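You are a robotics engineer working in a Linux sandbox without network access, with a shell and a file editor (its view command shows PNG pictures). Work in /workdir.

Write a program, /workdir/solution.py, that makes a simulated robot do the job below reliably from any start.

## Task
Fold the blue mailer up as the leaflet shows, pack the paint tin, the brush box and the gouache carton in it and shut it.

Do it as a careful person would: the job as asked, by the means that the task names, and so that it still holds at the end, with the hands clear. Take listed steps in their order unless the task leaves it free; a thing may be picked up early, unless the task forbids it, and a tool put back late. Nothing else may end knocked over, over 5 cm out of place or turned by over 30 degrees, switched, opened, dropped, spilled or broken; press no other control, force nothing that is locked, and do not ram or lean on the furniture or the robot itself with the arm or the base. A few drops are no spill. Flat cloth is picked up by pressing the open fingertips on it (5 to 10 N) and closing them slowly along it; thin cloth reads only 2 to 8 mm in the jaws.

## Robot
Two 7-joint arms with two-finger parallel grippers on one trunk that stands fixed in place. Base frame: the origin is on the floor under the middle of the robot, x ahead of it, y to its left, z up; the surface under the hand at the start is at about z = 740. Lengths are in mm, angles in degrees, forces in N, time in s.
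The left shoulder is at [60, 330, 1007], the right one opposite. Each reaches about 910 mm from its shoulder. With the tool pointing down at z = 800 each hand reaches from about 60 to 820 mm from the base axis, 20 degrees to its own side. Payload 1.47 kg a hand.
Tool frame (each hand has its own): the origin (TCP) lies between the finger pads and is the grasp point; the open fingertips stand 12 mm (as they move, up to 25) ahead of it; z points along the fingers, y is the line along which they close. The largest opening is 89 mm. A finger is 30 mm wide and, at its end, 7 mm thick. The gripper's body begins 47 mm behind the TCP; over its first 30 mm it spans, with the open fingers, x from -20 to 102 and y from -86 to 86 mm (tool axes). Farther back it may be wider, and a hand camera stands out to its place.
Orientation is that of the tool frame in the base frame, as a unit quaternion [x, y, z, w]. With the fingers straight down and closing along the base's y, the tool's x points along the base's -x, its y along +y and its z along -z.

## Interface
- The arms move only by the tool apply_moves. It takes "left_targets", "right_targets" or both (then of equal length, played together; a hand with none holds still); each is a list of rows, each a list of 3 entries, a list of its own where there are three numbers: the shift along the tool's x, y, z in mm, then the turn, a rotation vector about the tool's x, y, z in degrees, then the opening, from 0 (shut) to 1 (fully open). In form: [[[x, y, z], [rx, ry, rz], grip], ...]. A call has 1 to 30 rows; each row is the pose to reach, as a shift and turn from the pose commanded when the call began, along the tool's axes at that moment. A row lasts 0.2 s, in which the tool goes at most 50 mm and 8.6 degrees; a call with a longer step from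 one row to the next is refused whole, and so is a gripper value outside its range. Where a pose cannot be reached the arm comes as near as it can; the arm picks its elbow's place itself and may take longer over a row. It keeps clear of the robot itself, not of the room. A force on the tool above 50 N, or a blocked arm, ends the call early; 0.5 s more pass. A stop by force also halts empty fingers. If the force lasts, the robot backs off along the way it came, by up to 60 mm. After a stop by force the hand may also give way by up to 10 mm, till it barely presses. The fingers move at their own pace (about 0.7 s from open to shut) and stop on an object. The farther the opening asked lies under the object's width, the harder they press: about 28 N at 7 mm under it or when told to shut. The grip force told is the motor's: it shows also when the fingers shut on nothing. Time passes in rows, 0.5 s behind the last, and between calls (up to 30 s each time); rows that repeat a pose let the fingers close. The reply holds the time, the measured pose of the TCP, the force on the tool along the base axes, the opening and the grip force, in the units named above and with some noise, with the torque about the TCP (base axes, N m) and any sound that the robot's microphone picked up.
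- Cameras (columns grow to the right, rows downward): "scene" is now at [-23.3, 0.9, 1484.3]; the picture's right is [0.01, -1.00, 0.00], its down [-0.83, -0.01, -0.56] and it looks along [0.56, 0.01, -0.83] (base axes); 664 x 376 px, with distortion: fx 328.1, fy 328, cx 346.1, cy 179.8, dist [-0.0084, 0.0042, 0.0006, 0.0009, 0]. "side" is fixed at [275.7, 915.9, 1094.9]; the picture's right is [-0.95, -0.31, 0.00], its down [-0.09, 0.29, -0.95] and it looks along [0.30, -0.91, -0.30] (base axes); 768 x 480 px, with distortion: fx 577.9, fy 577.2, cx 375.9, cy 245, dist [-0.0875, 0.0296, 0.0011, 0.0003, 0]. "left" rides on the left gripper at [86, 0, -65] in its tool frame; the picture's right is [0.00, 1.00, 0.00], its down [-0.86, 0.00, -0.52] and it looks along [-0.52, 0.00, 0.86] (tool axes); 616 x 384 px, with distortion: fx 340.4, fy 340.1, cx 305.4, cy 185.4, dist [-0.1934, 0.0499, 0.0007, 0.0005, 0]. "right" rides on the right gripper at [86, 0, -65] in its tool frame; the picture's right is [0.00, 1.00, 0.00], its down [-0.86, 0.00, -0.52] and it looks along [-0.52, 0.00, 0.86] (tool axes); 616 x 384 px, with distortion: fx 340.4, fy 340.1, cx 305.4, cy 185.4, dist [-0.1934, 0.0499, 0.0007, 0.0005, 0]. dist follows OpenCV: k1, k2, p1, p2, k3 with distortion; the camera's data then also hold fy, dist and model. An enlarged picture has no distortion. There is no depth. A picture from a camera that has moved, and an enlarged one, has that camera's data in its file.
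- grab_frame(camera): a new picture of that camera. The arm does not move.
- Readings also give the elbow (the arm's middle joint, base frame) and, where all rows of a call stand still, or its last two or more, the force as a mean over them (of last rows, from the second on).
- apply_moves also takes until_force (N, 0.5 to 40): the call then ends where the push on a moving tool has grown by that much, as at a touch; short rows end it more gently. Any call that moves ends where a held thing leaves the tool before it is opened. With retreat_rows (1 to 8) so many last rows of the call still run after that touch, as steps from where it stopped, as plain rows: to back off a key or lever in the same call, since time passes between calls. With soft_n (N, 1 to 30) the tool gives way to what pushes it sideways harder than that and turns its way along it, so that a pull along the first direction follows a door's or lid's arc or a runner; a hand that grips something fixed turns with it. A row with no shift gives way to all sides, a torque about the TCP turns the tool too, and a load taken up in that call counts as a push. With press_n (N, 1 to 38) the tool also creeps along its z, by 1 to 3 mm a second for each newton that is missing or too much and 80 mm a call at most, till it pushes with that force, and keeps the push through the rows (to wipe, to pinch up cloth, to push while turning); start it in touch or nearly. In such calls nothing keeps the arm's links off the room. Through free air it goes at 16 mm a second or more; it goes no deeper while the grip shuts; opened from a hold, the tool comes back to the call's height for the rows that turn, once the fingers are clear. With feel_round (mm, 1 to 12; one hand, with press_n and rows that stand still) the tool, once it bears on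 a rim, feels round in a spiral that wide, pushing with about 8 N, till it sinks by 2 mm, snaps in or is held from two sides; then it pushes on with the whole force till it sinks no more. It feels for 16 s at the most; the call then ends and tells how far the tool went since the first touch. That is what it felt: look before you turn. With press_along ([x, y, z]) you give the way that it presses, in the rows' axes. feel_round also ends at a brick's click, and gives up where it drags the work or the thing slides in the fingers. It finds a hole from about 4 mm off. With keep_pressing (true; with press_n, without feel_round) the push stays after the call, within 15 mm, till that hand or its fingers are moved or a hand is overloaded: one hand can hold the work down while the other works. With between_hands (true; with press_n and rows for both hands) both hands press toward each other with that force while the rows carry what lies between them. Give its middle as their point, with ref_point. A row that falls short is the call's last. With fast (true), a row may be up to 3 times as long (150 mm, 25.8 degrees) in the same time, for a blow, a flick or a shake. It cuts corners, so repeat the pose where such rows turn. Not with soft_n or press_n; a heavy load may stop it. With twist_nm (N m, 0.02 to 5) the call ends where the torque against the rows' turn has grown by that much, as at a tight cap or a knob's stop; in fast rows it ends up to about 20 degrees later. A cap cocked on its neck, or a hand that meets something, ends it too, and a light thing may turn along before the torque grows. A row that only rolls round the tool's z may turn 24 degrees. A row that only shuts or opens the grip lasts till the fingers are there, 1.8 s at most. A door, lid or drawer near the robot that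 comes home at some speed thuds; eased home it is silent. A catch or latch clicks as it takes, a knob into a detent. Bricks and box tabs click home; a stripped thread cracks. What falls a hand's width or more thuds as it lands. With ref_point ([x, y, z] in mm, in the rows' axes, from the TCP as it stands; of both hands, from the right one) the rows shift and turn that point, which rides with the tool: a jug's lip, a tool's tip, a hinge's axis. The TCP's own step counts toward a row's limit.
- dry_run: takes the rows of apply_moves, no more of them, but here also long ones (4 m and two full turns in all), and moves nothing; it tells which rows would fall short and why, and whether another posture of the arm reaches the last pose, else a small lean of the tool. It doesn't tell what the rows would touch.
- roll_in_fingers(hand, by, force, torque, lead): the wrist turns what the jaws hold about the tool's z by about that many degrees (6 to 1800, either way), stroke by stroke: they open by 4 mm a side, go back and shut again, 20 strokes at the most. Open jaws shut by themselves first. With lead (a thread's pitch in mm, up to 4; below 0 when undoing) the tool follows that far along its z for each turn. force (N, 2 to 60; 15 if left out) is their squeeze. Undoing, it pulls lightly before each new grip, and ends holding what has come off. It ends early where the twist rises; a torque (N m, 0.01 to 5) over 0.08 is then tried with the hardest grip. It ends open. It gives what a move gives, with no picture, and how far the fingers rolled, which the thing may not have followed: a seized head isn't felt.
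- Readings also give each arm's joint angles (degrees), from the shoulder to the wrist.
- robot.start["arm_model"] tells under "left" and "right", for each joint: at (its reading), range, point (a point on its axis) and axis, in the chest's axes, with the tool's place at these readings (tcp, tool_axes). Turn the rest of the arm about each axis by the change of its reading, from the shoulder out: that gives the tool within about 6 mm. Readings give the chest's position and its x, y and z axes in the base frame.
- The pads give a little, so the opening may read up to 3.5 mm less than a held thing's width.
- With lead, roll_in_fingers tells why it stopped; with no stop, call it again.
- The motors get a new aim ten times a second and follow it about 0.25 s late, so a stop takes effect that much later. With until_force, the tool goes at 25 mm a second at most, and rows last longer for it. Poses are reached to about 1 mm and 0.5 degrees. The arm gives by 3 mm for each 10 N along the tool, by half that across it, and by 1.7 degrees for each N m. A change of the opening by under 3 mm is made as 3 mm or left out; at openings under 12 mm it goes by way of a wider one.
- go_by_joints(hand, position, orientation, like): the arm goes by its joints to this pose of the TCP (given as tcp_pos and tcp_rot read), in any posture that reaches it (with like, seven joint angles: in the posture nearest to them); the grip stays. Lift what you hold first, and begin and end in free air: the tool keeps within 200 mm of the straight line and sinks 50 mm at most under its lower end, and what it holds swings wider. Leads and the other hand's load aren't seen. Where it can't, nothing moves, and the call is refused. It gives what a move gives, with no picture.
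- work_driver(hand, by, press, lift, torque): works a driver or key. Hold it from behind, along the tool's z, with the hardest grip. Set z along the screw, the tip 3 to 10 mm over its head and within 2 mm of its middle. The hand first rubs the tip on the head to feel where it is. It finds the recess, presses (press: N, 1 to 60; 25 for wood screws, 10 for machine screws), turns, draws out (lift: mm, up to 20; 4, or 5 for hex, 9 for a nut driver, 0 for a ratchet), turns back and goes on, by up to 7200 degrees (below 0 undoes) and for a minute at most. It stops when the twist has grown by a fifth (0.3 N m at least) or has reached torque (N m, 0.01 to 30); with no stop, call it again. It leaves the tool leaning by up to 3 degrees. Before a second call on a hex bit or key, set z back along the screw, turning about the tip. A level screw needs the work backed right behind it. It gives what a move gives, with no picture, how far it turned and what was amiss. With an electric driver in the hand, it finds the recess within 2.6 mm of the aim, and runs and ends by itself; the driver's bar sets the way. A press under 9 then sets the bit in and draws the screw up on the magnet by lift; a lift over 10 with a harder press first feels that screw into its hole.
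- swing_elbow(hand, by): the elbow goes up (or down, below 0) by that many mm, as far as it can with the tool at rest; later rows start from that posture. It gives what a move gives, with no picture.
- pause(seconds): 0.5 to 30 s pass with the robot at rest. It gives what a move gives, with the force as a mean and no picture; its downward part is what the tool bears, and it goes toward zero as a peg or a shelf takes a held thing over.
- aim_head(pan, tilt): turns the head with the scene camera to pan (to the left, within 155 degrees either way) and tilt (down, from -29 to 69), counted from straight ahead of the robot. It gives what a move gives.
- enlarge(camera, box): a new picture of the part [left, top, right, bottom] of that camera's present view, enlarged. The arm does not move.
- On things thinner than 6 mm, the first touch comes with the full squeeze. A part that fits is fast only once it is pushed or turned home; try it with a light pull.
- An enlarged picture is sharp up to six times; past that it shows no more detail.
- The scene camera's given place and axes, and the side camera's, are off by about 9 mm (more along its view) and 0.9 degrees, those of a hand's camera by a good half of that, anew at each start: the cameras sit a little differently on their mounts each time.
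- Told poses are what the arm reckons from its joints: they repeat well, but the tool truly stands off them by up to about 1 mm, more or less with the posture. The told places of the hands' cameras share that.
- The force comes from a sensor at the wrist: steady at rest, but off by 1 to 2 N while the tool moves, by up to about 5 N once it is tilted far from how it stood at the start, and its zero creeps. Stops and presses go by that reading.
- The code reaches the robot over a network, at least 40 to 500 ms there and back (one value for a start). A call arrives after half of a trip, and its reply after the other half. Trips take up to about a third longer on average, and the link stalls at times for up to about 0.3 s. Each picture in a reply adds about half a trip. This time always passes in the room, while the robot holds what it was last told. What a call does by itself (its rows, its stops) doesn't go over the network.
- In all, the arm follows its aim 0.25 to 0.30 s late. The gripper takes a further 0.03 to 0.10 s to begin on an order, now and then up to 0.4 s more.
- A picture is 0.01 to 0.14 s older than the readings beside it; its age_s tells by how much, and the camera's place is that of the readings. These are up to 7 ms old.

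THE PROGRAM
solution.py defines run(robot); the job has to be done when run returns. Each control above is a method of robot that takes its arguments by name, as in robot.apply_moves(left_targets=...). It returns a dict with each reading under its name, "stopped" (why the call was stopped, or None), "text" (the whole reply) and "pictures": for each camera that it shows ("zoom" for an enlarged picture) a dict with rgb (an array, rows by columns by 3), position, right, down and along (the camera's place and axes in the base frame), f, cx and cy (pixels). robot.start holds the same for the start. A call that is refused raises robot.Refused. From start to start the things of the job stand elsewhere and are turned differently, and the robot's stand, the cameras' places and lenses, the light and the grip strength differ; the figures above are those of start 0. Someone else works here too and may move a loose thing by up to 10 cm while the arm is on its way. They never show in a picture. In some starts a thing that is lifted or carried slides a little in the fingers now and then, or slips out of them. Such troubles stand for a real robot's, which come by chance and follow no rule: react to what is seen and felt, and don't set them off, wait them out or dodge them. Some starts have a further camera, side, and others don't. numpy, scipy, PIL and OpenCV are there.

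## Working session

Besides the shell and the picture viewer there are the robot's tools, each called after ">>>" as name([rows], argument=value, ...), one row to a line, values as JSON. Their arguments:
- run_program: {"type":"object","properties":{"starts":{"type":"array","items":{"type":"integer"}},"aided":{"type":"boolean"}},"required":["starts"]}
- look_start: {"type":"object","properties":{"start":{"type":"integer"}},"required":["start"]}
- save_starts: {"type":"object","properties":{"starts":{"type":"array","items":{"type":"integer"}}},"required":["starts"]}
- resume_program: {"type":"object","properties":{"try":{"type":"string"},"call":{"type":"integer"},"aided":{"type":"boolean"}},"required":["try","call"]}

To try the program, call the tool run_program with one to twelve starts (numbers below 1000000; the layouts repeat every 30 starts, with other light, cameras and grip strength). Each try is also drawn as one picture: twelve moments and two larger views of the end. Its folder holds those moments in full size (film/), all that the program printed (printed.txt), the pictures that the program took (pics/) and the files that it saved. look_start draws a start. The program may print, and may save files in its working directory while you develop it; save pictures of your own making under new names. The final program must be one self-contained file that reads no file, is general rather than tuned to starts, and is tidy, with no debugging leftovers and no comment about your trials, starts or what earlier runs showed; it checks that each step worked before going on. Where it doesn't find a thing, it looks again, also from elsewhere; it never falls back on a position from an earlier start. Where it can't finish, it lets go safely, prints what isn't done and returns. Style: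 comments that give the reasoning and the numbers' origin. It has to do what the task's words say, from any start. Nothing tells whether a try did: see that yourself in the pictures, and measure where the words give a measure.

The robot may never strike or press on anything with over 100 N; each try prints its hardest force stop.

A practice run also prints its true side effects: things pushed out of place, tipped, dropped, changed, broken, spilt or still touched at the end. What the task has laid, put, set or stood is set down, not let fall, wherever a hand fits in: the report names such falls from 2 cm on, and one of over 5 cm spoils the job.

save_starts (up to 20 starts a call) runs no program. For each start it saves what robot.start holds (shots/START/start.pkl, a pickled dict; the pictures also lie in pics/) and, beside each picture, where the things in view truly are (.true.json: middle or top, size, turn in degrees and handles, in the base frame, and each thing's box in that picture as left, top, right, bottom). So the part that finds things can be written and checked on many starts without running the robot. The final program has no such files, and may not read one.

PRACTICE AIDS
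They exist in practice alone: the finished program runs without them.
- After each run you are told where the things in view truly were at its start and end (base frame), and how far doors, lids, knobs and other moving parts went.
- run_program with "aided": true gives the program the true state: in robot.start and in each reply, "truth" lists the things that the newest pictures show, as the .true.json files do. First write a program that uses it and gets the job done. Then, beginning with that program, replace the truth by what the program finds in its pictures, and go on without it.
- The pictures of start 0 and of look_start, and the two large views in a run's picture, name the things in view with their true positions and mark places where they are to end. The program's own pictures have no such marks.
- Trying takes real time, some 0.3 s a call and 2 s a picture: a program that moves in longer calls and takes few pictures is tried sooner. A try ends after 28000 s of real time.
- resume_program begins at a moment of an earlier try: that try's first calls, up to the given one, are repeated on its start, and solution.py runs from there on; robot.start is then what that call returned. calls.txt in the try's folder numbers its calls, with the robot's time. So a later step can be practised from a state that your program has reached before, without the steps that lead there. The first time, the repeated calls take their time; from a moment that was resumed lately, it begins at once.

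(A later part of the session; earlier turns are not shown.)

```bash
cd /workdir; ls; ls dev runs | head -80; cat dev/base.py
```

```text
dev
pics
runs
shots
solution.py
start0
view
dev:
base.py
e1.py
e2.py
e3.py
e4.py
e5.py
e6.py
e7.py
e8.py
e9.py
fitk.py
lay.py
mk.sh
mont.py
out.sh
rect.py
steps.py
summ.py

runs:
003_start0
004_start0
005_start4
006_start2
007_start2
008_start2
009_start2
010_start2
011_start2
012_start2
013_start2
014_start2
015_start0
016_start2
017_start2
018_start2
019_start2
020_start0
021_start0
022_start2
023_start0
024_start0
025_start0
026_start0
027_start0
028_start0
029_start0
import numpy as np, json, pickle, math, cv2
from scipy.spatial.transform import Rotation as Rot
from PIL import Image
np.set_printoptions(precision=1, suppress=True, linewidth=160)
HANDS=('left','right')
def unit(v):
    v=np.asarray(v,float); return v/np.linalg.norm(v)
def rot(axis,deg): return Rot.from_rotvec(unit(axis)*np.radians(deg)).as_matrix()
def frame(z,x):
    z=unit(z); x=np.asarray(x,float); x=unit(x-z*(x@z)); return np.column_stack([x,np.cross(z,x),z])
def rv(R): return np.degrees(Rot.from_matrix(R).as_rotvec())
ARM_MODEL={'left': {'at': [39.3, -15.33, -14.47, 122.71, -4.05, 72.09, -153.37], 'range': [[-175.0, 175.0], [-116.0, 118.0], [-175.0, 175.0], [-3.0, 181.0], [-175.0, 175.0], [-95.0, 178.0], [-175.0, 175.0]], 'point': [[60.0, 330.0, 0.0], [60.0, 330.0, 0.0], [0.0, 379.1, 282.6], [46.3, 358.2, 296.0], [361.6, 206.7, 264.9], [361.6, 206.7, 264.9], [429.8, 172.7, 168.1]], 'axis': [[0.0, 0.0, -1.0], [0.6334, 0.7739, 0.0], [0.2046, -0.1675, -0.9644], [0.4268, 0.9019, -0.0661], [-0.8518, 0.4255, 0.3057], [0.4472, 0.8944, 0.0011], [-0.0022, -0.0002, 1.0]], 'slides': [False, False, False, False, False, False, False], 'tcp': [430.1, 172.7, 18.3], 'tool_axes':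 [[-1.0, -0.0012, -0.0022], [-0.0012, 1.0, 0.0002], [0.0022, 0.0002, -1.0]]}, 'right': {'at': [47.53, -26.19, -25.11, 127.88, -11.11, 76.37, -152.65], 'range': [[-175.0, 175.0], [-116.0, 118.0], [-175.0, 175.0], [-3.0, 181.0], [-175.0, 175.0], [-95.0, 178.0], [-175.0, 175.0]], 'point': [[60.0, -330.0, 0.0], [60.0, -330.0, 0.0], [-27.3, -425.4, 262.9], [17.9, -409.0, 283.9], [336.3, -261.0, 277.2], [336.3, -261.0, 277.2], [403.8, -226.0, 180.2]], 'axis': [[0.0, 0.0, 1.0], [-0.7377, 0.6752, 0.0], [-0.298, -0.3256, 0.8973], [-0.4109, 0.8922, 0.1873], [0.8631, 0.4469, -0.2354], [-0.4598, 0.888, 0.0], [0.0002, 0.0001, -1.0]], 'slides': [False, False, False, False, False, False, False], 'tcp': [403.8, -226.0, 30.4], 'tool_axes': [[-1.0, -0.0004, -0.0002], [-0.0004, 1.0, 0.0001], [0.0002, 0.0001, -1.0]]}}
class Arm:
    def __init__(s,h):
        m=ARM_MODEL[h]; s.at=np.array(m['at']); s.lo,s.hi=np.array(m['range']).T
        s.pt=np.array(m['point'])+[0,0,1007.]; s.ax=np.array([unit(a) for a in m['axis']]); s.tcp=np.array(m['tcp'])+[0,0,1007.]; s.R0=np.array(m['tool_axes']).T
    def fk(s,q):
        R=np.eye(3); t=np.zeros(3); P=[]; A=[]
        Rs=Rot.from_rotvec(s.ax*np.radians(q-s.at)[:,None]).as_matrix()
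        for i in range(7):
            P.append(R@s.pt[i]+t); A.append(R@s.ax[i]); t=t+R@(s.pt[i]-Rs[i]@s.pt[i]); R=R@Rs[i]
        return R@s.tcp+t,R@s.R0,np.array(P),np.array(A)
    def solve(s,p,R,q,w3=None):
        q=np.array(q,float)
        for it in range(60):
            x,Q,P,A=s.fk(q); e=np.r_[p-x,200*Rot.from_matrix(R@Q.T).as_rotvec()]
            if np.linalg.norm(e)<0.5: return q
            J=np.vstack([np.cross(A,x-P).T,200*A.T])
            if w3 is not None: J[:,2]=0
            d=np.degrees(J.T@np.linalg.solve(J@J.T+100*np.eye(6),e)); q=q+d*min(1,25/abs(d).max())
            q[6]=(q[6]+180)%360-180; q[:6]=np.clip(q,s.lo,s.hi)[:6]
        return None
    def ik(s,p,R):
        best=None
        for j3 in (0,-25,25,-50,50):
            d=p-s.pt[0]; j1=np.degrees(np.arctan2(d[1],d[0]))*s.ax[0][2]
            q=s.solve(p,R,[j1,0,j3,100,0,70,0],w3=0)
            if q is None: continue
            m=min((q-s.lo).min(),(s.hi-q).min()); c=abs(j3)*0.3+max(0,40-m)*2
            if best is None or c<best[0]: best=(c,q)
        return None if best is None else best[1]
class Bot:
    def __init__(s,robot):
        s.r=robot; s.last=robot.start; s.cmd={}; s.grip={}; s.arm={}
        for h in HANDS:
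            s.arm[h]=Arm(h); s.sync(h); s.grip[h]=min(1,s.last[h+'_opening']/88.8)
    def pose(s,h): return np.array(s.last[h+'_tcp_pos'],float),Rot.from_quat(s.last[h+'_tcp_rot']).as_matrix()
    def sync(s,h): s.cmd[h]=s.pose(h)
    def force(s,h): return np.array(s.last[h+'_force'])
    def rows(s,h,way,step,turn):
        p,R=s.cmd[h]; g=s.grip[h]; out=[]
        for w in way:
            q=p if w[0] is None else np.asarray(w[0],float); Q=R if w[1] is None else w[1]
            if len(w)>2 and w[2] is not None: g=w[2]
            d=Rot.from_matrix(R.T@Q).as_rotvec()
            n=max(1,math.ceil(np.linalg.norm(q-p)/step-1e-6),math.ceil(np.degrees(np.linalg.norm(d))/turn-1e-6))
            out.append([n,p,R,q,d,g]); p,R=q,Q
        return out
    def move(s,left=None,right=None,step=40,turn=8,**kw):
        W={h:w for h,w in zip(HANDS,(left,right)) if w is not None}
        S={h:s.rows(h,w,step,turn) for h,w in W.items()}
        m=max(len(x) for x in S.values()); P={h:[] for h in S}
        for i in range(m):
            n=max(x[i][0] for x in S.values() if i<len(x))
            for h,x in S.items():
                if i<len(x):
                    _,p,R,q,d,g=x[i]
                    P[h]+=[(p+(q-p)*k/n,R@Rot.from_rotvec(d*k/n).as_matrix(),g) for k in range(1,n+1)]
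                else: P[h]+=[P[h][-1]]*n
        N=len(next(iter(P.values())))
        for a in range(0,N,30):
            args={}
            for h in P:
                p0,R0=s.cmd[h]
                args[h+'_targets']=[[[float(x) for x in R0.T@(p-p0)],[float(x) for x in rv(R0.T@R)],float(g)] for p,R,g in P[h][a:a+30]]
            s.last=s.r.apply_moves(**args,**kw)
            for h in P:
                p,R,g=P[h][min(a+30,N)-1]; s.cmd[h]=(p,R); s.grip[h]=g
            if s.last['stopped'] or 'press_n' in kw or 'soft_n' in kw:
                if s.last['stopped']: print('   STOP',s.last['stopped'][:200]) if 'as much as was asked' not in s.last['stopped'] else None
                for h in P: s.sync(h)
                if s.last['stopped']: break
            for h in P:
                e=np.linalg.norm(s.pose(h)[0]-s.cmd[h][0]); ea=np.linalg.norm(rv(s.pose(h)[1].T@s.cmd[h][1]))
                if e>30 or ea>8 or (h+' hand out of reach') in s.last['text']:
                    print('   OFF',h,round(e),round(ea),[l for l in s.last['text'].split('\n') if not l.startswith(('left_','right_','chest','head','time'))],s.last[h+'_joint angles']); s.sync(h); raise SystemExit
            s.notes()
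        return s.last
    def go(s,h,*way,**kw): return s.move(**{h:list(way)},**kw)
    def joints(s,h,p,R,like=None):
        if like is None: like=s.arm[h].ik(p,R)
        kw={} if like is None else {'like':[float(x) for x in like]}
        s.last=s.r.go_by_joints(hand=h,position=[float(x) for x in p],orientation=[float(x) for x in Rot.from_matrix(R).as_quat()],**kw)
        s.cmd[h]=(np.array(p,float),R); s.notes()
    def notes(s):
        for l in s.last['text'].split('\n'):
            if ('hardest press' in l and l!=getattr(s,'hp','')) or 'sound' in l or 'hear' in l or 'click' in l: print('   NOTE',l[:150],s.last['time_s'])
            if 'hardest press' in l: s.hp=l
    def press(s,h,n=15,along=None,rows=4):
        d=s.cmd[h][1].T@(DOWN if along is None else along)
        return s.go(h,*[(None,None)]*rows,press_n=n,keep_pressing=True,press_along=[float(x) for x in d])
    def truth(s): return {t['name'].replace('blue mailer ',''):t for t in s.last.get('truth',[])}
    def angles(s):
        T=s.truth(); m=T.get('blue mailer')
        ab=lambda n:''.join(w[0] for w in n.split()).upper()
        return ' '.join(sorted(f"{ab(n)}={t['now']:.0f}" for n,t in T.items() if 'now' in t and abs(t['now'])>0.6))+(f" | {[int(x) for x in m['centre']]} {m['yaw']:.0f} t{m['tilt']}" if m else '')
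    def zoom(s,cam,P,half):
        c=s.r.start['pictures'].get(cam) if cam in('side',) and cam in s.r.start.get('pictures',{}) else None
        if c is None: c=s.r.grab_frame(camera=cam)['pictures'][cam]
        d=np.asarray(P,float)-c['position']; z=d@c['along']; x=c['cx']+c['f']*(d@c['right'])/z; y=c['cy']+c['f']*(d@c['down'])/z
        H,W=c['rgb'].shape[:2]; w=min(half*c['f']/z,W/2); hh=w*H/W
        x=np.clip(x,w,W-w); y=np.clip(y,hh,H-hh)
        r=s.r.enlarge(camera=cam,box=[int(x-w),int(y-hh),int(x+w),int(y+hh)]); return r['pictures']['zoom']
DOWN=np.array([0,0,-1.]); UP=-DOWN

TIP=24.0
class Mail:
    def __init__(s,c,yaw): s.o=np.array([c[0],c[1],740.]); s.R=rot(UP,yaw); s.u,s.v=s.R[:,0],s.R[:,1]
    def __call__(s,u,v,w): return s.o+s.R@np.array([u,v,w],float)
    def inv(s,p): return s.R.T@(np.asarray(p)-s.o)
    def tool(s,tip,z,x,g=None,off=(0,0,TIP)):
        R=s.R@frame(z,x); return (s(*tip)-R@np.array(off,float),R,g)
def mail(b):
    m=b.truth()['blue mailer']; return Mail(m['centre'],m['yaw'])
def tipof(b,M,h,off=(0,0,TIP)):
    p,R=b.pose(h); return M.inv(p+R@np.array(off,float))
def rep(b,M,tag=''):
    f=lambda x:','.join(f'{a:.0f}' for a in x)
    print(tag,'|',b.angles(),*[f"| {h[0]} {f(tipof(b,M,h))} F{f(M.R.T@b.force(h))}" for h in HANDS if np.linalg.norm(tipof(b,M,h))<300])
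sd=lambda a:math.sin(math.radians(a)); cd=lambda a:math.cos(math.radians(a))
FULL=88.8
def tipz(g): return 12-42.04+math.sqrt(55**2-(g/2-8.9)**2)
S=(None,None)
def st(b,h): return f"g={b.last[h+'_opening']:.1f}/{b.last[h+'_grip_force']:.0f}N"
def balls(arm,q,g=0):
    p,R,P,A=arm.fk(q); out=[]
    bend=P[4]-A[4]*342.5*np.sign(A[4]@(P[4]-P[3])); top=P[6]-R[:,2]*110
    for a,c,r in ((P[0],P[2],62),(P[3]-A[3]*40,P[3]+A[3]*40,62),(P[3],bend,58),(bend,P[4],52),(P[4]-A[5]*40,P[4]+A[5]*40,52),(top,P[6],46)):
        n=int(np.linalg.norm(c-a)/40)+2; out+=[(*(a+(c-a)*t),r) for t in np.linspace(0,1,n)]
    k=36+g*32
    for x,y,z,r in ((0,0,-120,42),(0,-18,-80,38),(0,18,-80,38),(-36,0,-100,28),(0,k,-45,20),(0,-k,-45,20),(0,g*44+6,-12,18),(0,-g*44-6,-12,18),(0,g*44,10,16),(0,-g*44,10,16),(86,0,-65,25),(55,0,-70,22)):
        out.append((*(p+R@[x,y,z]),r))
    return np.array(out)
def gap(A,B): return (np.linalg.norm(A[:,None,:3]-B[None,:,:3],axis=2)-A[:,None,3]-B[None,:,3]).min()
```

```bash
cd /workdir; cat dev/steps.py; cat dev/e8.py; cat dev/mk.sh dev/out.sh dev/mont.py
```

```text
FOLD=Mail((490,270),-110)
def wall(M,U,a,g,r=34,x=1,dw=0):
    return M.tool((U,-61.5-r*cd(a),1.5+r*sd(a)+dw),[0,cd(a),-sd(a)],[x,0,0],g)
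def margin(arm,q): return min((q-arm.lo).min(),(arm.hi-q).min())
def holder_pose(M,U,d,w,v=-15): return M.tool((U,v,w),-d*sd(25)+DOWN*cd(25),d,0,off=(15,0,24))
def folder_pose(M,U,fx,v,w,t=0): return M.tool((U,v,w),[0,sd(t),-cd(t)],[fx,0,0],0,off=(0,6.3*fx,24)*np.array([1,-1,1]))
def roles(b,M):
    best=(-999,)
    for F,H,sg in (('right','left',1),('left','right',-1)):
        for U in (45,-45):
            for lean in (0,40):
                d=np.array([-sg*sd(lean),cd(lean),0]); qh=b.arm[H].ik(*holder_pose(M,U,d,3)[:2])
                if qh is None or b.arm[H].ik(holder_pose(M,U,d,3)[0]+unit(M.o-b.arm[H].pt[0])*[25,25,0],holder_pose(M,U,d,3)[1]) is None: continue
                for fx in (1,-1):
                    qf=[b.arm[F].ik(*folder_pose(M,U,fx,*x)[:2]) for x in ((-138,0,0),(-62,60,20))]
                    if any(q is None for q in qf): continue
                    c=min(gap(balls(b.arm[H],qh),balls(b.arm[F],q)) for q in qf)+0.5*min(25,margin(b.arm[H],qh),*[margin(b.arm[F],q) for q in qf])
                    if c>best[0]: best=(c,F,H,U,d,fx)
    return best
def bear(b,h,n,side=np.zeros(3)):
    """lean on the table by position until the force is n"""
    p,R=b.cmd[h]; f0=b.force(h)[2]-1; D=n/3
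    for i in range(3):
        b.go(h,(p+DOWN*D+side,R),S,S,step=3); f=b.force(h)[2]-f0
        if abs(f-n)<3: break
        D*=np.clip(n/max(f,1),0.5,2)
def front(b):
    M=mail(b); c,F,H,U,d,fx=roles(b,M); print(c,F,U,d,fx)
    Hp=lambda w,v=-15: holder_pose(M,U,d,w,v); Fp=lambda v,w,t=0: folder_pose(M,U,fx,v,w,t)
    b.joints(F,*Fp(-160,100)[:2]); b.joints(H,*Hp(100,30)[:2])
    b.move(**{H:[Hp(14)],F:[Fp(-138,10)]})
    b.go(H,Hp(-8),until_force=2)
    b.go(F,Fp(-138,-8),until_force=2)
    w0=tipof(b,M,F)[2]
    bear(b,H,22,-M.v*8); rep(b,M,'hold')
    arc=lambda a,r=57,t=0: Fp(-61.5-r*cd(a)-1.5*sd(a),w0+(r+np.interp(a,[40,70],[4,0]))*sd(a),t)
    b.go(F,Fp(-136,w0-1.2),Fp(-119,w0-1.2),S,*[arc(a) for a in range(5,41,5)],step=2.5); rep(b,M,'40')
    b.go(F,*[arc(a,np.interp(a,[40,70],[57,60]),np.interp(a,[50,90],[0,20])) for a in range(45,101,5)],S,step=6); rep(b,M,'100')
    b.go(F,Fp(-110,70,20),Fp(-130,130,10),step=20); rep(b,M,'rel')
    b.go(H,Hp(30),Hp(130,10))
    b.joints('right',*PARK['right'])
PARK={'right':(np.array([380,-250,1000.]),frame(DOWN,[-1,0,0])),'left':(np.array([380,560,1000.]),frame(DOWN,[0,-1,0]))}
def grab(b,h='left',U=20):
    M=mail(b)
    b.joints(h,*wall(M,U,75,0.8,130)[:2])
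    b.go(h,wall(M,U,75,0.8,100),wall(M,U,75,0.8,40),S); b.go(h,(None,None,0)); rep(b,M,'pinch '+st(b,h))
    b.go(h,wall(M,U,90,0,40),wall(FOLD,U,90,0,40),step=25,turn=6); M=FOLD
    b.go(h,*[wall(M,U,a,0,40) for a in (104,118,132,145)]); b.last=b.r.pause(seconds=8); rep(b,M,'145')
    b.go(h,*[wall(M,U,a,0,40) for a in (132,118,104,85)]); rep(b,M,'85')
def wing(M,th,lam,om,g=0,r=15,s=55,sg=1,shift=(0,0,0)):
    c=np.array([sg*91.7,61.5+68.5*cd(th),1.5+68.5*sd(th)]); l=np.array([0,cd(lam),sd(lam)]); n=np.array([0,-sd(lam),cd(lam)])
    e=np.array([sg*cd(om),0,0])+n*sd(om); m=-np.array([sg*sd(om),0,0])+n*cd(om)
    return M.tool(c+l*s+e*r+m*max(0,g*FULL/2-1.5)+shift,-e,l,g)
def back(b,H='left',W='right',U=20):
    M=FOLD
    b.joints(W,*wing(M,0,0,40,0.45,shift=(90,0,80))[:2]); print(b.last[W+'_joint angles'])
    b.move(**{H:[wall(M,U,95,0,40,dw=60)],W:[wing(M,0,0,40,0.45,shift=(90,0,-2))]})
    b.go(W,wing(M,0,0,40,0.45,shift=(25,0,-2)),step=15); rep(b,M,'under')
    b.move(**{H:[wall(M,U,85,0,40)],W:[wing(M,0,0,40,0.45)]},step=10); rep(b,M,'in')
    b.go(W,wing(M,0,0,40,0.3),wing(M,0,0,40,0.2),S,(wing(M,0,0,40,0)[0],None)); b.go(W,(None,None,0)); rep(b,M,'pinch '+st(b,W))
    P=lambda th: wing(M,th,min(90,2.2*th),np.interp(th,[15,45],[40,0]))
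    for a,z in ((0,45),(45,120),(120,150)):
        b.go(W,*[P(t) for t in range(a+5,z+1,5)],S,S,turn=6); rep(b,M,f'{z} '+st(b,W))
    b.last=b.r.pause(seconds=8); b.r.grab_frame(camera='scene')
    b.go(W,*[wing(M,t,l,0) for t,l in ((135,85),(120,80),(105,75),(92,70),(85,66))],S); rep(b,M,'back')
    b.go(W,(None,None,0.6),S,S,S); p,R=b.cmd[W]; b.go(W,(p-R[:,2]*90,R)); rep(b,M,'free')

def repinch(b,h,M,U0,U,x=1):
    b.go(h,(None,None,0.4)); b.go(h,wall(M,U,88,0.4,40,x),S); b.go(h,(None,None,0))
def side_tool(M,sg,u,v,w,lean,g=0):
    """tool leaning outward, jaws in the u-w plane, camera to the front; (u,v,w) is the tip of the inner finger's back"""
    R=M.R@frame([-sg*sd(lean),0,-cd(lean)],[0,-1,0]); side=np.sign(R[:,1]@(M.R@[-sg*cd(lean),0,sd(lean)]))
    return (M(sg*u,v,w)-R@np.array([0,side*(g/2+6.3),tipz(g)]),R,g/FULL)
def ear(b,h,M,sg,sv):
    E=lambda a,d,w=30: side_tool(M,sg,99.3+a,sv*(63-d),w,55)
    b.go(h,E(90,-28,70),E(42,-28),S)
    b.go(h,E(42,-10),E(35,17),E(19,33),E(1,40),E(-15,44),E(-35,44),step=10); b.last=b.r.pause(seconds=6); rep(b,M,f'ear {sv}')
    b.go(h,E(20,40),E(90,40,70)); rep(b,M,'rel')
def side(b,h,H,M,sg,U,x=1):
    T=lambda u,w,lean=50,g=0,v=-15: side_tool(M,sg,u,v,w,lean,g)
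    p,R,_=wall(M,U,90,0,40,x); Q=rot(M.v,-5*sg); c=M(-sg*103,0,0)
    b.move(**{h:[T(275,60),T(270,12)],H:[(c+Q@(p-c),Q@R)]}); b.go(h,T(232,12),step=20); rep(b,M,'under')
    b.go(H,(p,R)); rep(b,M,'down')
    b.go(h,*[T(102.5+128*cd(a)+1.5*sd(a),1.5+128*sd(a)) for a in range(10,91,10)],S,step=15); rep(b,M,'up')
    b.go(h,*[T(100-48*sd(c),75+48*cd(c),50*(1-c/90),min(75,c)) for c in range(0,91,15)],S,step=12); rep(b,M,'over')
    b.go(h,T(55,55,0,75),T(55,32,0,75),S,step=8); rep(b,M,'down')
    b.go(h,(None,None,0)); rep(b,M,'shut '+st(b,h)); b.r.grab_frame(camera='scene')
    b.go(h,(None,None,0.5)); b.go(h,(b.cmd[h][0]+UP*100,None)); rep(b,M,'free')
def run(robot):
    b=Bot(robot); b.grip['left']=0; b.hp='hardest press of base, trunk or arm so far: 31 N'
    M=mail(b); side(b,'right','left',M,1,-45)
#!/bin/bash
cd /workdir; cat dev/base.py "$@" > solution.py
#!/bin/bash
cd /workdir; d=$(ls -d runs/* | sort -V | tail -1); echo $d; cut -c1-${1:-260} $d/printed.txt; tail -1 $d/calls.txt; ls $d/pics | grep png | grep -v '^000' | tr '\n' ' '
import sys,glob
from PIL import Image, ImageDraw
# mont.py out cols width files...
out,cols,w=sys.argv[1],int(sys.argv[2]),int(sys.argv[3]); fs=sys.argv[4:]
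h=int(w*0.625); rows=(len(fs)+cols-1)//cols
W=Image.new('RGB',(w*cols,h*rows))
for i,f in enumerate(fs):
    im=Image.open(f).convert('RGB'); s=min(w/im.width,h/im.height); im=im.resize((int(im.width*s),int(im.height*s)),Image.LANCZOS)
    ImageDraw.Draw(im).text((3,3),f.split('/')[-1][:-4],fill=(255,255,0))
    W.paste(im,(w*(i%cols),h*(i//cols)))
W.save(out)
```

>>> resume_program(try="029_start0", call=46, aided=true)

```text
start 0: the program ran to its end; ended at 163 s after 9 calls; force stops 0; side effects: kit mailer front is still touched; kit mailer right inner is still touched; picture: runs/030_start0/film.png
truly, at the start (base frame, mm): blue mailer middle [510.0, 226.0, 741.0], turned -120.0 degrees; paint tin middle [546.0, -226.0, 757.0], turned -57.0 degrees; blue mailer inside top [514.0, 224.0, 743.0], turned -120.0 degrees; brush box middle [480.0, -268.0, 757.0], turned -57.0 degrees; gouache carton middle [424.0, -304.0, 757.0], turned -57.0 degrees; blue mailer right front ear middle [365.0, 163.0, 741.0], turned to -0.0 degrees (shut 90.0, open 0.0); blue mailer right outer wall middle [441.0, 107.0, 741.0], turned to 0.0 degrees (shut 90.0, open 0.0); blue mailer right wall top middle [422.0, 74.0, 741.0], turned to 0.0 degrees (shut 90.0, open 0.0); blue mailer front wall middle [427.0, 274.0, 741.0], turned to 0.0 degrees (shut 90.0, open 0.0); goods board middle [487.0, -264.0, 744.0], turned -57.0 degrees; blue mailer right inner wall middle [404.0, 42.0, 741.0], turned to 0.0 degrees (shut 90.0, open 0.0); blue mailer right back ear middle [529.0, 69.0, 741.0], turned to 0.0 degrees (shut 90.0, open 0.0); blue mailer back wall middle [594.0, 178.0, 741.0], turned to -0.0 degrees (shut 90.0, open 0.0); blue mailer left front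 ear middle [492.0, 384.0, 741.0], turned to -0.0 degrees (shut 90.0, open 0.0); blue mailer left outer wall middle [579.0, 346.0, 741.0], turned to 0.0 degrees (shut 90.0, open 0.0); blue mailer right lid wing middle [617.0, 29.0, 741.0], turned to 0.0 degrees (shut 90.0, open 0.0)
truly, at the end (base frame, mm): blue mailer middle [489.0, 266.0, 742.0], turned -111.0 degrees; paint tin middle [546.0, -226.0, 757.0], turned -57.0 degrees; blue mailer inside top [493.0, 265.0, 743.0], turned -111.0 degrees; brush box middle [480.0, -268.0, 757.0], turned -57.0 degrees; gouache carton middle [424.0, -304.0, 757.0], turned -57.0 degrees; blue mailer right wall top middle [452.0, 170.0, 814.0], turned to 25.4 degrees (shut 90.0, open 0.0); blue mailer right inner wall middle [463.0, 199.0, 800.0], turned to 94.9 degrees (shut 90.0, open 0.0); blue mailer right outer wall middle [452.0, 169.0, 776.0], turned to 88.7 degrees (shut 90.0, open 0.0); blue mailer right front ear middle [422.0, 185.0, 775.0], turned to 89.5 degrees (shut 90.0, open 0.0); blue mailer front wall middle [432.0, 288.0, 776.0], turned to 89.9 degrees (shut 90.0, open 0.0); blue mailer right back ear middle [497.0, 156.0, 782.0], turned to 89.0 degrees (shut 90.0, open 0.0); blue mailer left front ear middle [475.0, 408.0, 775.0], turned to -5.6 degrees (shut 90.0, open 0.0); blue mailer left outer wall middle [539.0, 395.0, 742.0], turned to 0.2 degrees (shut 90.0, open 0.0); blue mailer back wall middle [558.0, 240.0, 774.0], turned to 70.3 degrees (shut 90.0, open 0.0); blue mailer right lid wing middle [556.0, 114.0, 857.0], turned to 5.0 degrees (shut 90.0, open 0.0); blue mailer left wall top middle [552.0, 430.0, 742.0], turned to 1.1 degrees (shut 90.0, open 0.0)
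truly, parts that move: blue mailer right front ear turns from 90 (shut) to 0 (open) degrees: -0 at the start, -17.3 to 141 on the way, 89.5 at the end; blue mailer right outer wall turns from 90 (shut) to 0 (open) degrees: 0 at the start, 0 to 89.4 on the way, 88.7 at the end; blue mailer right wall top turns from 90 (shut) to 0 (open) degrees: 0 at the start, 0 to 50.3 on the way, 25.4 at the end; blue mailer front wall turns from 90 (shut) to 0 (open) degrees: 0 at the start, 0 to 144 on the way, 89.9 at the end; blue mailer right inner wall turns from 90 (shut) to 0 (open) degrees: 0 at the start, 0 to 106.1 on the way, 94.9 at the end; blue mailer right back ear turns from 90 (shut) to 0 (open) degrees: 0 at the start, -5.5 to 136.4 on the way, 89 at the end; blue mailer back wall turns from 90 (shut) to 0 (open) degrees: -0 at the start, -0.1 to 138.3 on the way, 70.3 at the end; blue mailer left front ear turns from 90 (shut) to 0 (open) degrees: -0 at the start, -17.3 to -0 on the way, -5.6 at the end
under | BW=70 FW=90 LBE=-1 LFE=-6 LOW=2 LWT=2 RBE=80 RFE=82 ROW=1 | [490, 268, 752] -111 t4 | l -49,-61,48 F0,0,3 | r 236,-15,8 F1,1,-1
down | BW=70 FW=90 LBE=-1 LFE=-6 LWT=1 RBE=80 RFE=82 RIW=4 ROW=8 RWT=5 | [489, 267, 742] -111 t0 | l -45,-62,42 F-1,-1,-0 | r 237,-15,8 F1,1,-1
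up | BW=69 FW=90 LFE=-6 LWT=1 RBE=87 RFE=89 RIW=6 RLW=5 ROW=85 RWT=7 | [490, 267, 742] -111 t0 | l -45,-61,42 F-0,0,0 | r 108,-15,126 F1,0,-1
over | BW=69 FW=90 LFE=-6 LWT=1 RBE=95 RFE=90 RIW=41 RLW=5 ROW=89 RWT=50 | [490, 267, 742] -111 t0 | l -45,-61,41 F0,-0,-0 | r 96,-15,69 F-0,-0,2
down | BW=70 FW=90 LFE=-6 LWT=1 RBE=89 RFE=90 RIW=100 RLW=5 ROW=89 RWT=24 | [488, 264, 742] -111 t0 | l -42,-61,41 F6,0,-0 | r 92,-16,35 F-9,-0,10
shut g=54.0/23N | BW=70 FW=90 LFE=-6 LWT=1 RBE=89 RFE=90 RIW=106 RLW=5 ROW=89 RWT=20 | [487, 260, 741] -112 t0 | l -38,-61,41 F11,1,-0 | r 88,-17,44 F-10,-3,19
   OFF right 31 4 ["right hand out of reach, approached as far as the arm can: row 1 (row 1: the arm can't take that pose from this posture; short by 0.0 mm and 4.0 degrees)", "right joints allow a turn about the tool's z of: [300.0, -100.0]", 'hardest press of base, trunk or arm so far: 31 N', 'stops so far: 2, the hardest at 50 N'] [18.3, 53.9, 51.1, 82.3, -44.6, 61.0, -82.0]
```

View /workdir/view/leaf.png

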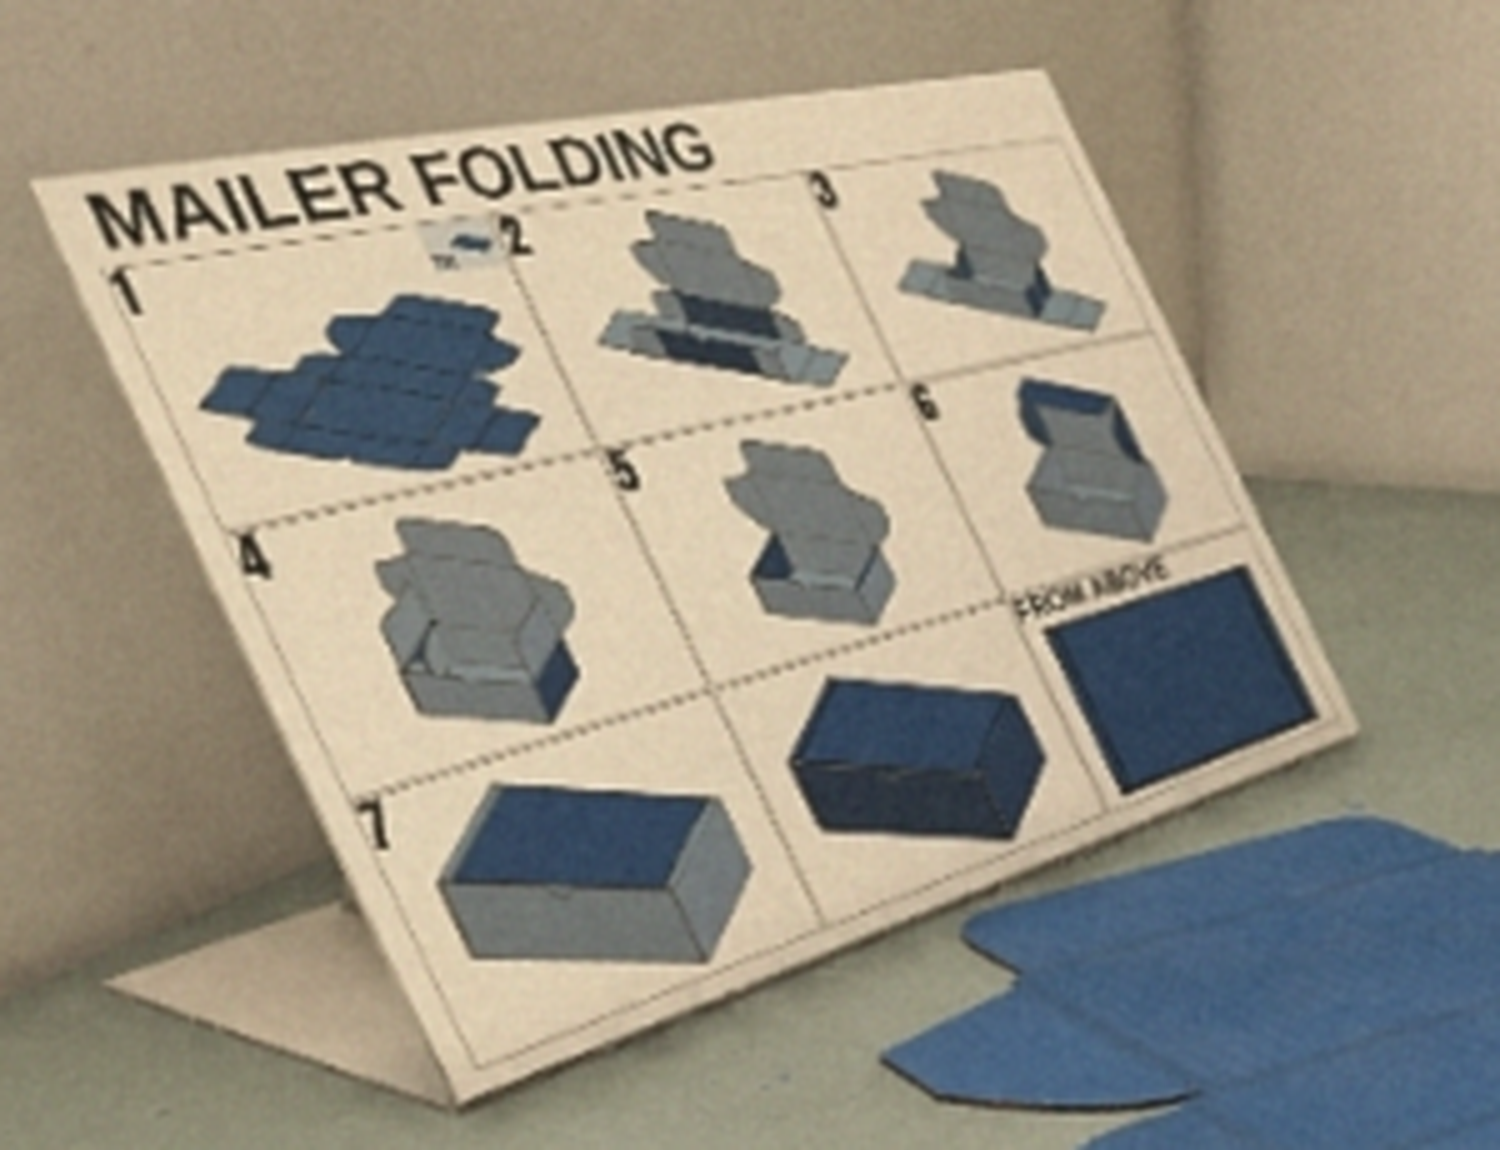

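```bash
cd /workdir; ls runs/030_start0/film runs/030_start0/pics; tail -12 runs/030_start0/calls.txt | cut -c1-200
```

```text
runs/030_start0/film:
00_33s.png
01_46s.png
02_55s.png
03_67s.png
04_80s.png
05_96s.png
06_103s.png
07_118s.png
08_133s.png
09_151s.png
10_159s.png
11_163s.png

runs/030_start0/pics:
078_scene.json
078_scene.png
44 133.4 s apply_moves
45 140.1 s pause
46 142.7 s apply_moves
47 144.5 s apply_moves
48 145.7 s apply_moves
49 146.8 s apply_moves
50 151.2 s apply_moves
51 154.8 s apply_moves
52 157.5 s apply_moves
53 159.5 s apply_moves
54 159.7 s grab_frame
55 162.6 s apply_moves
```

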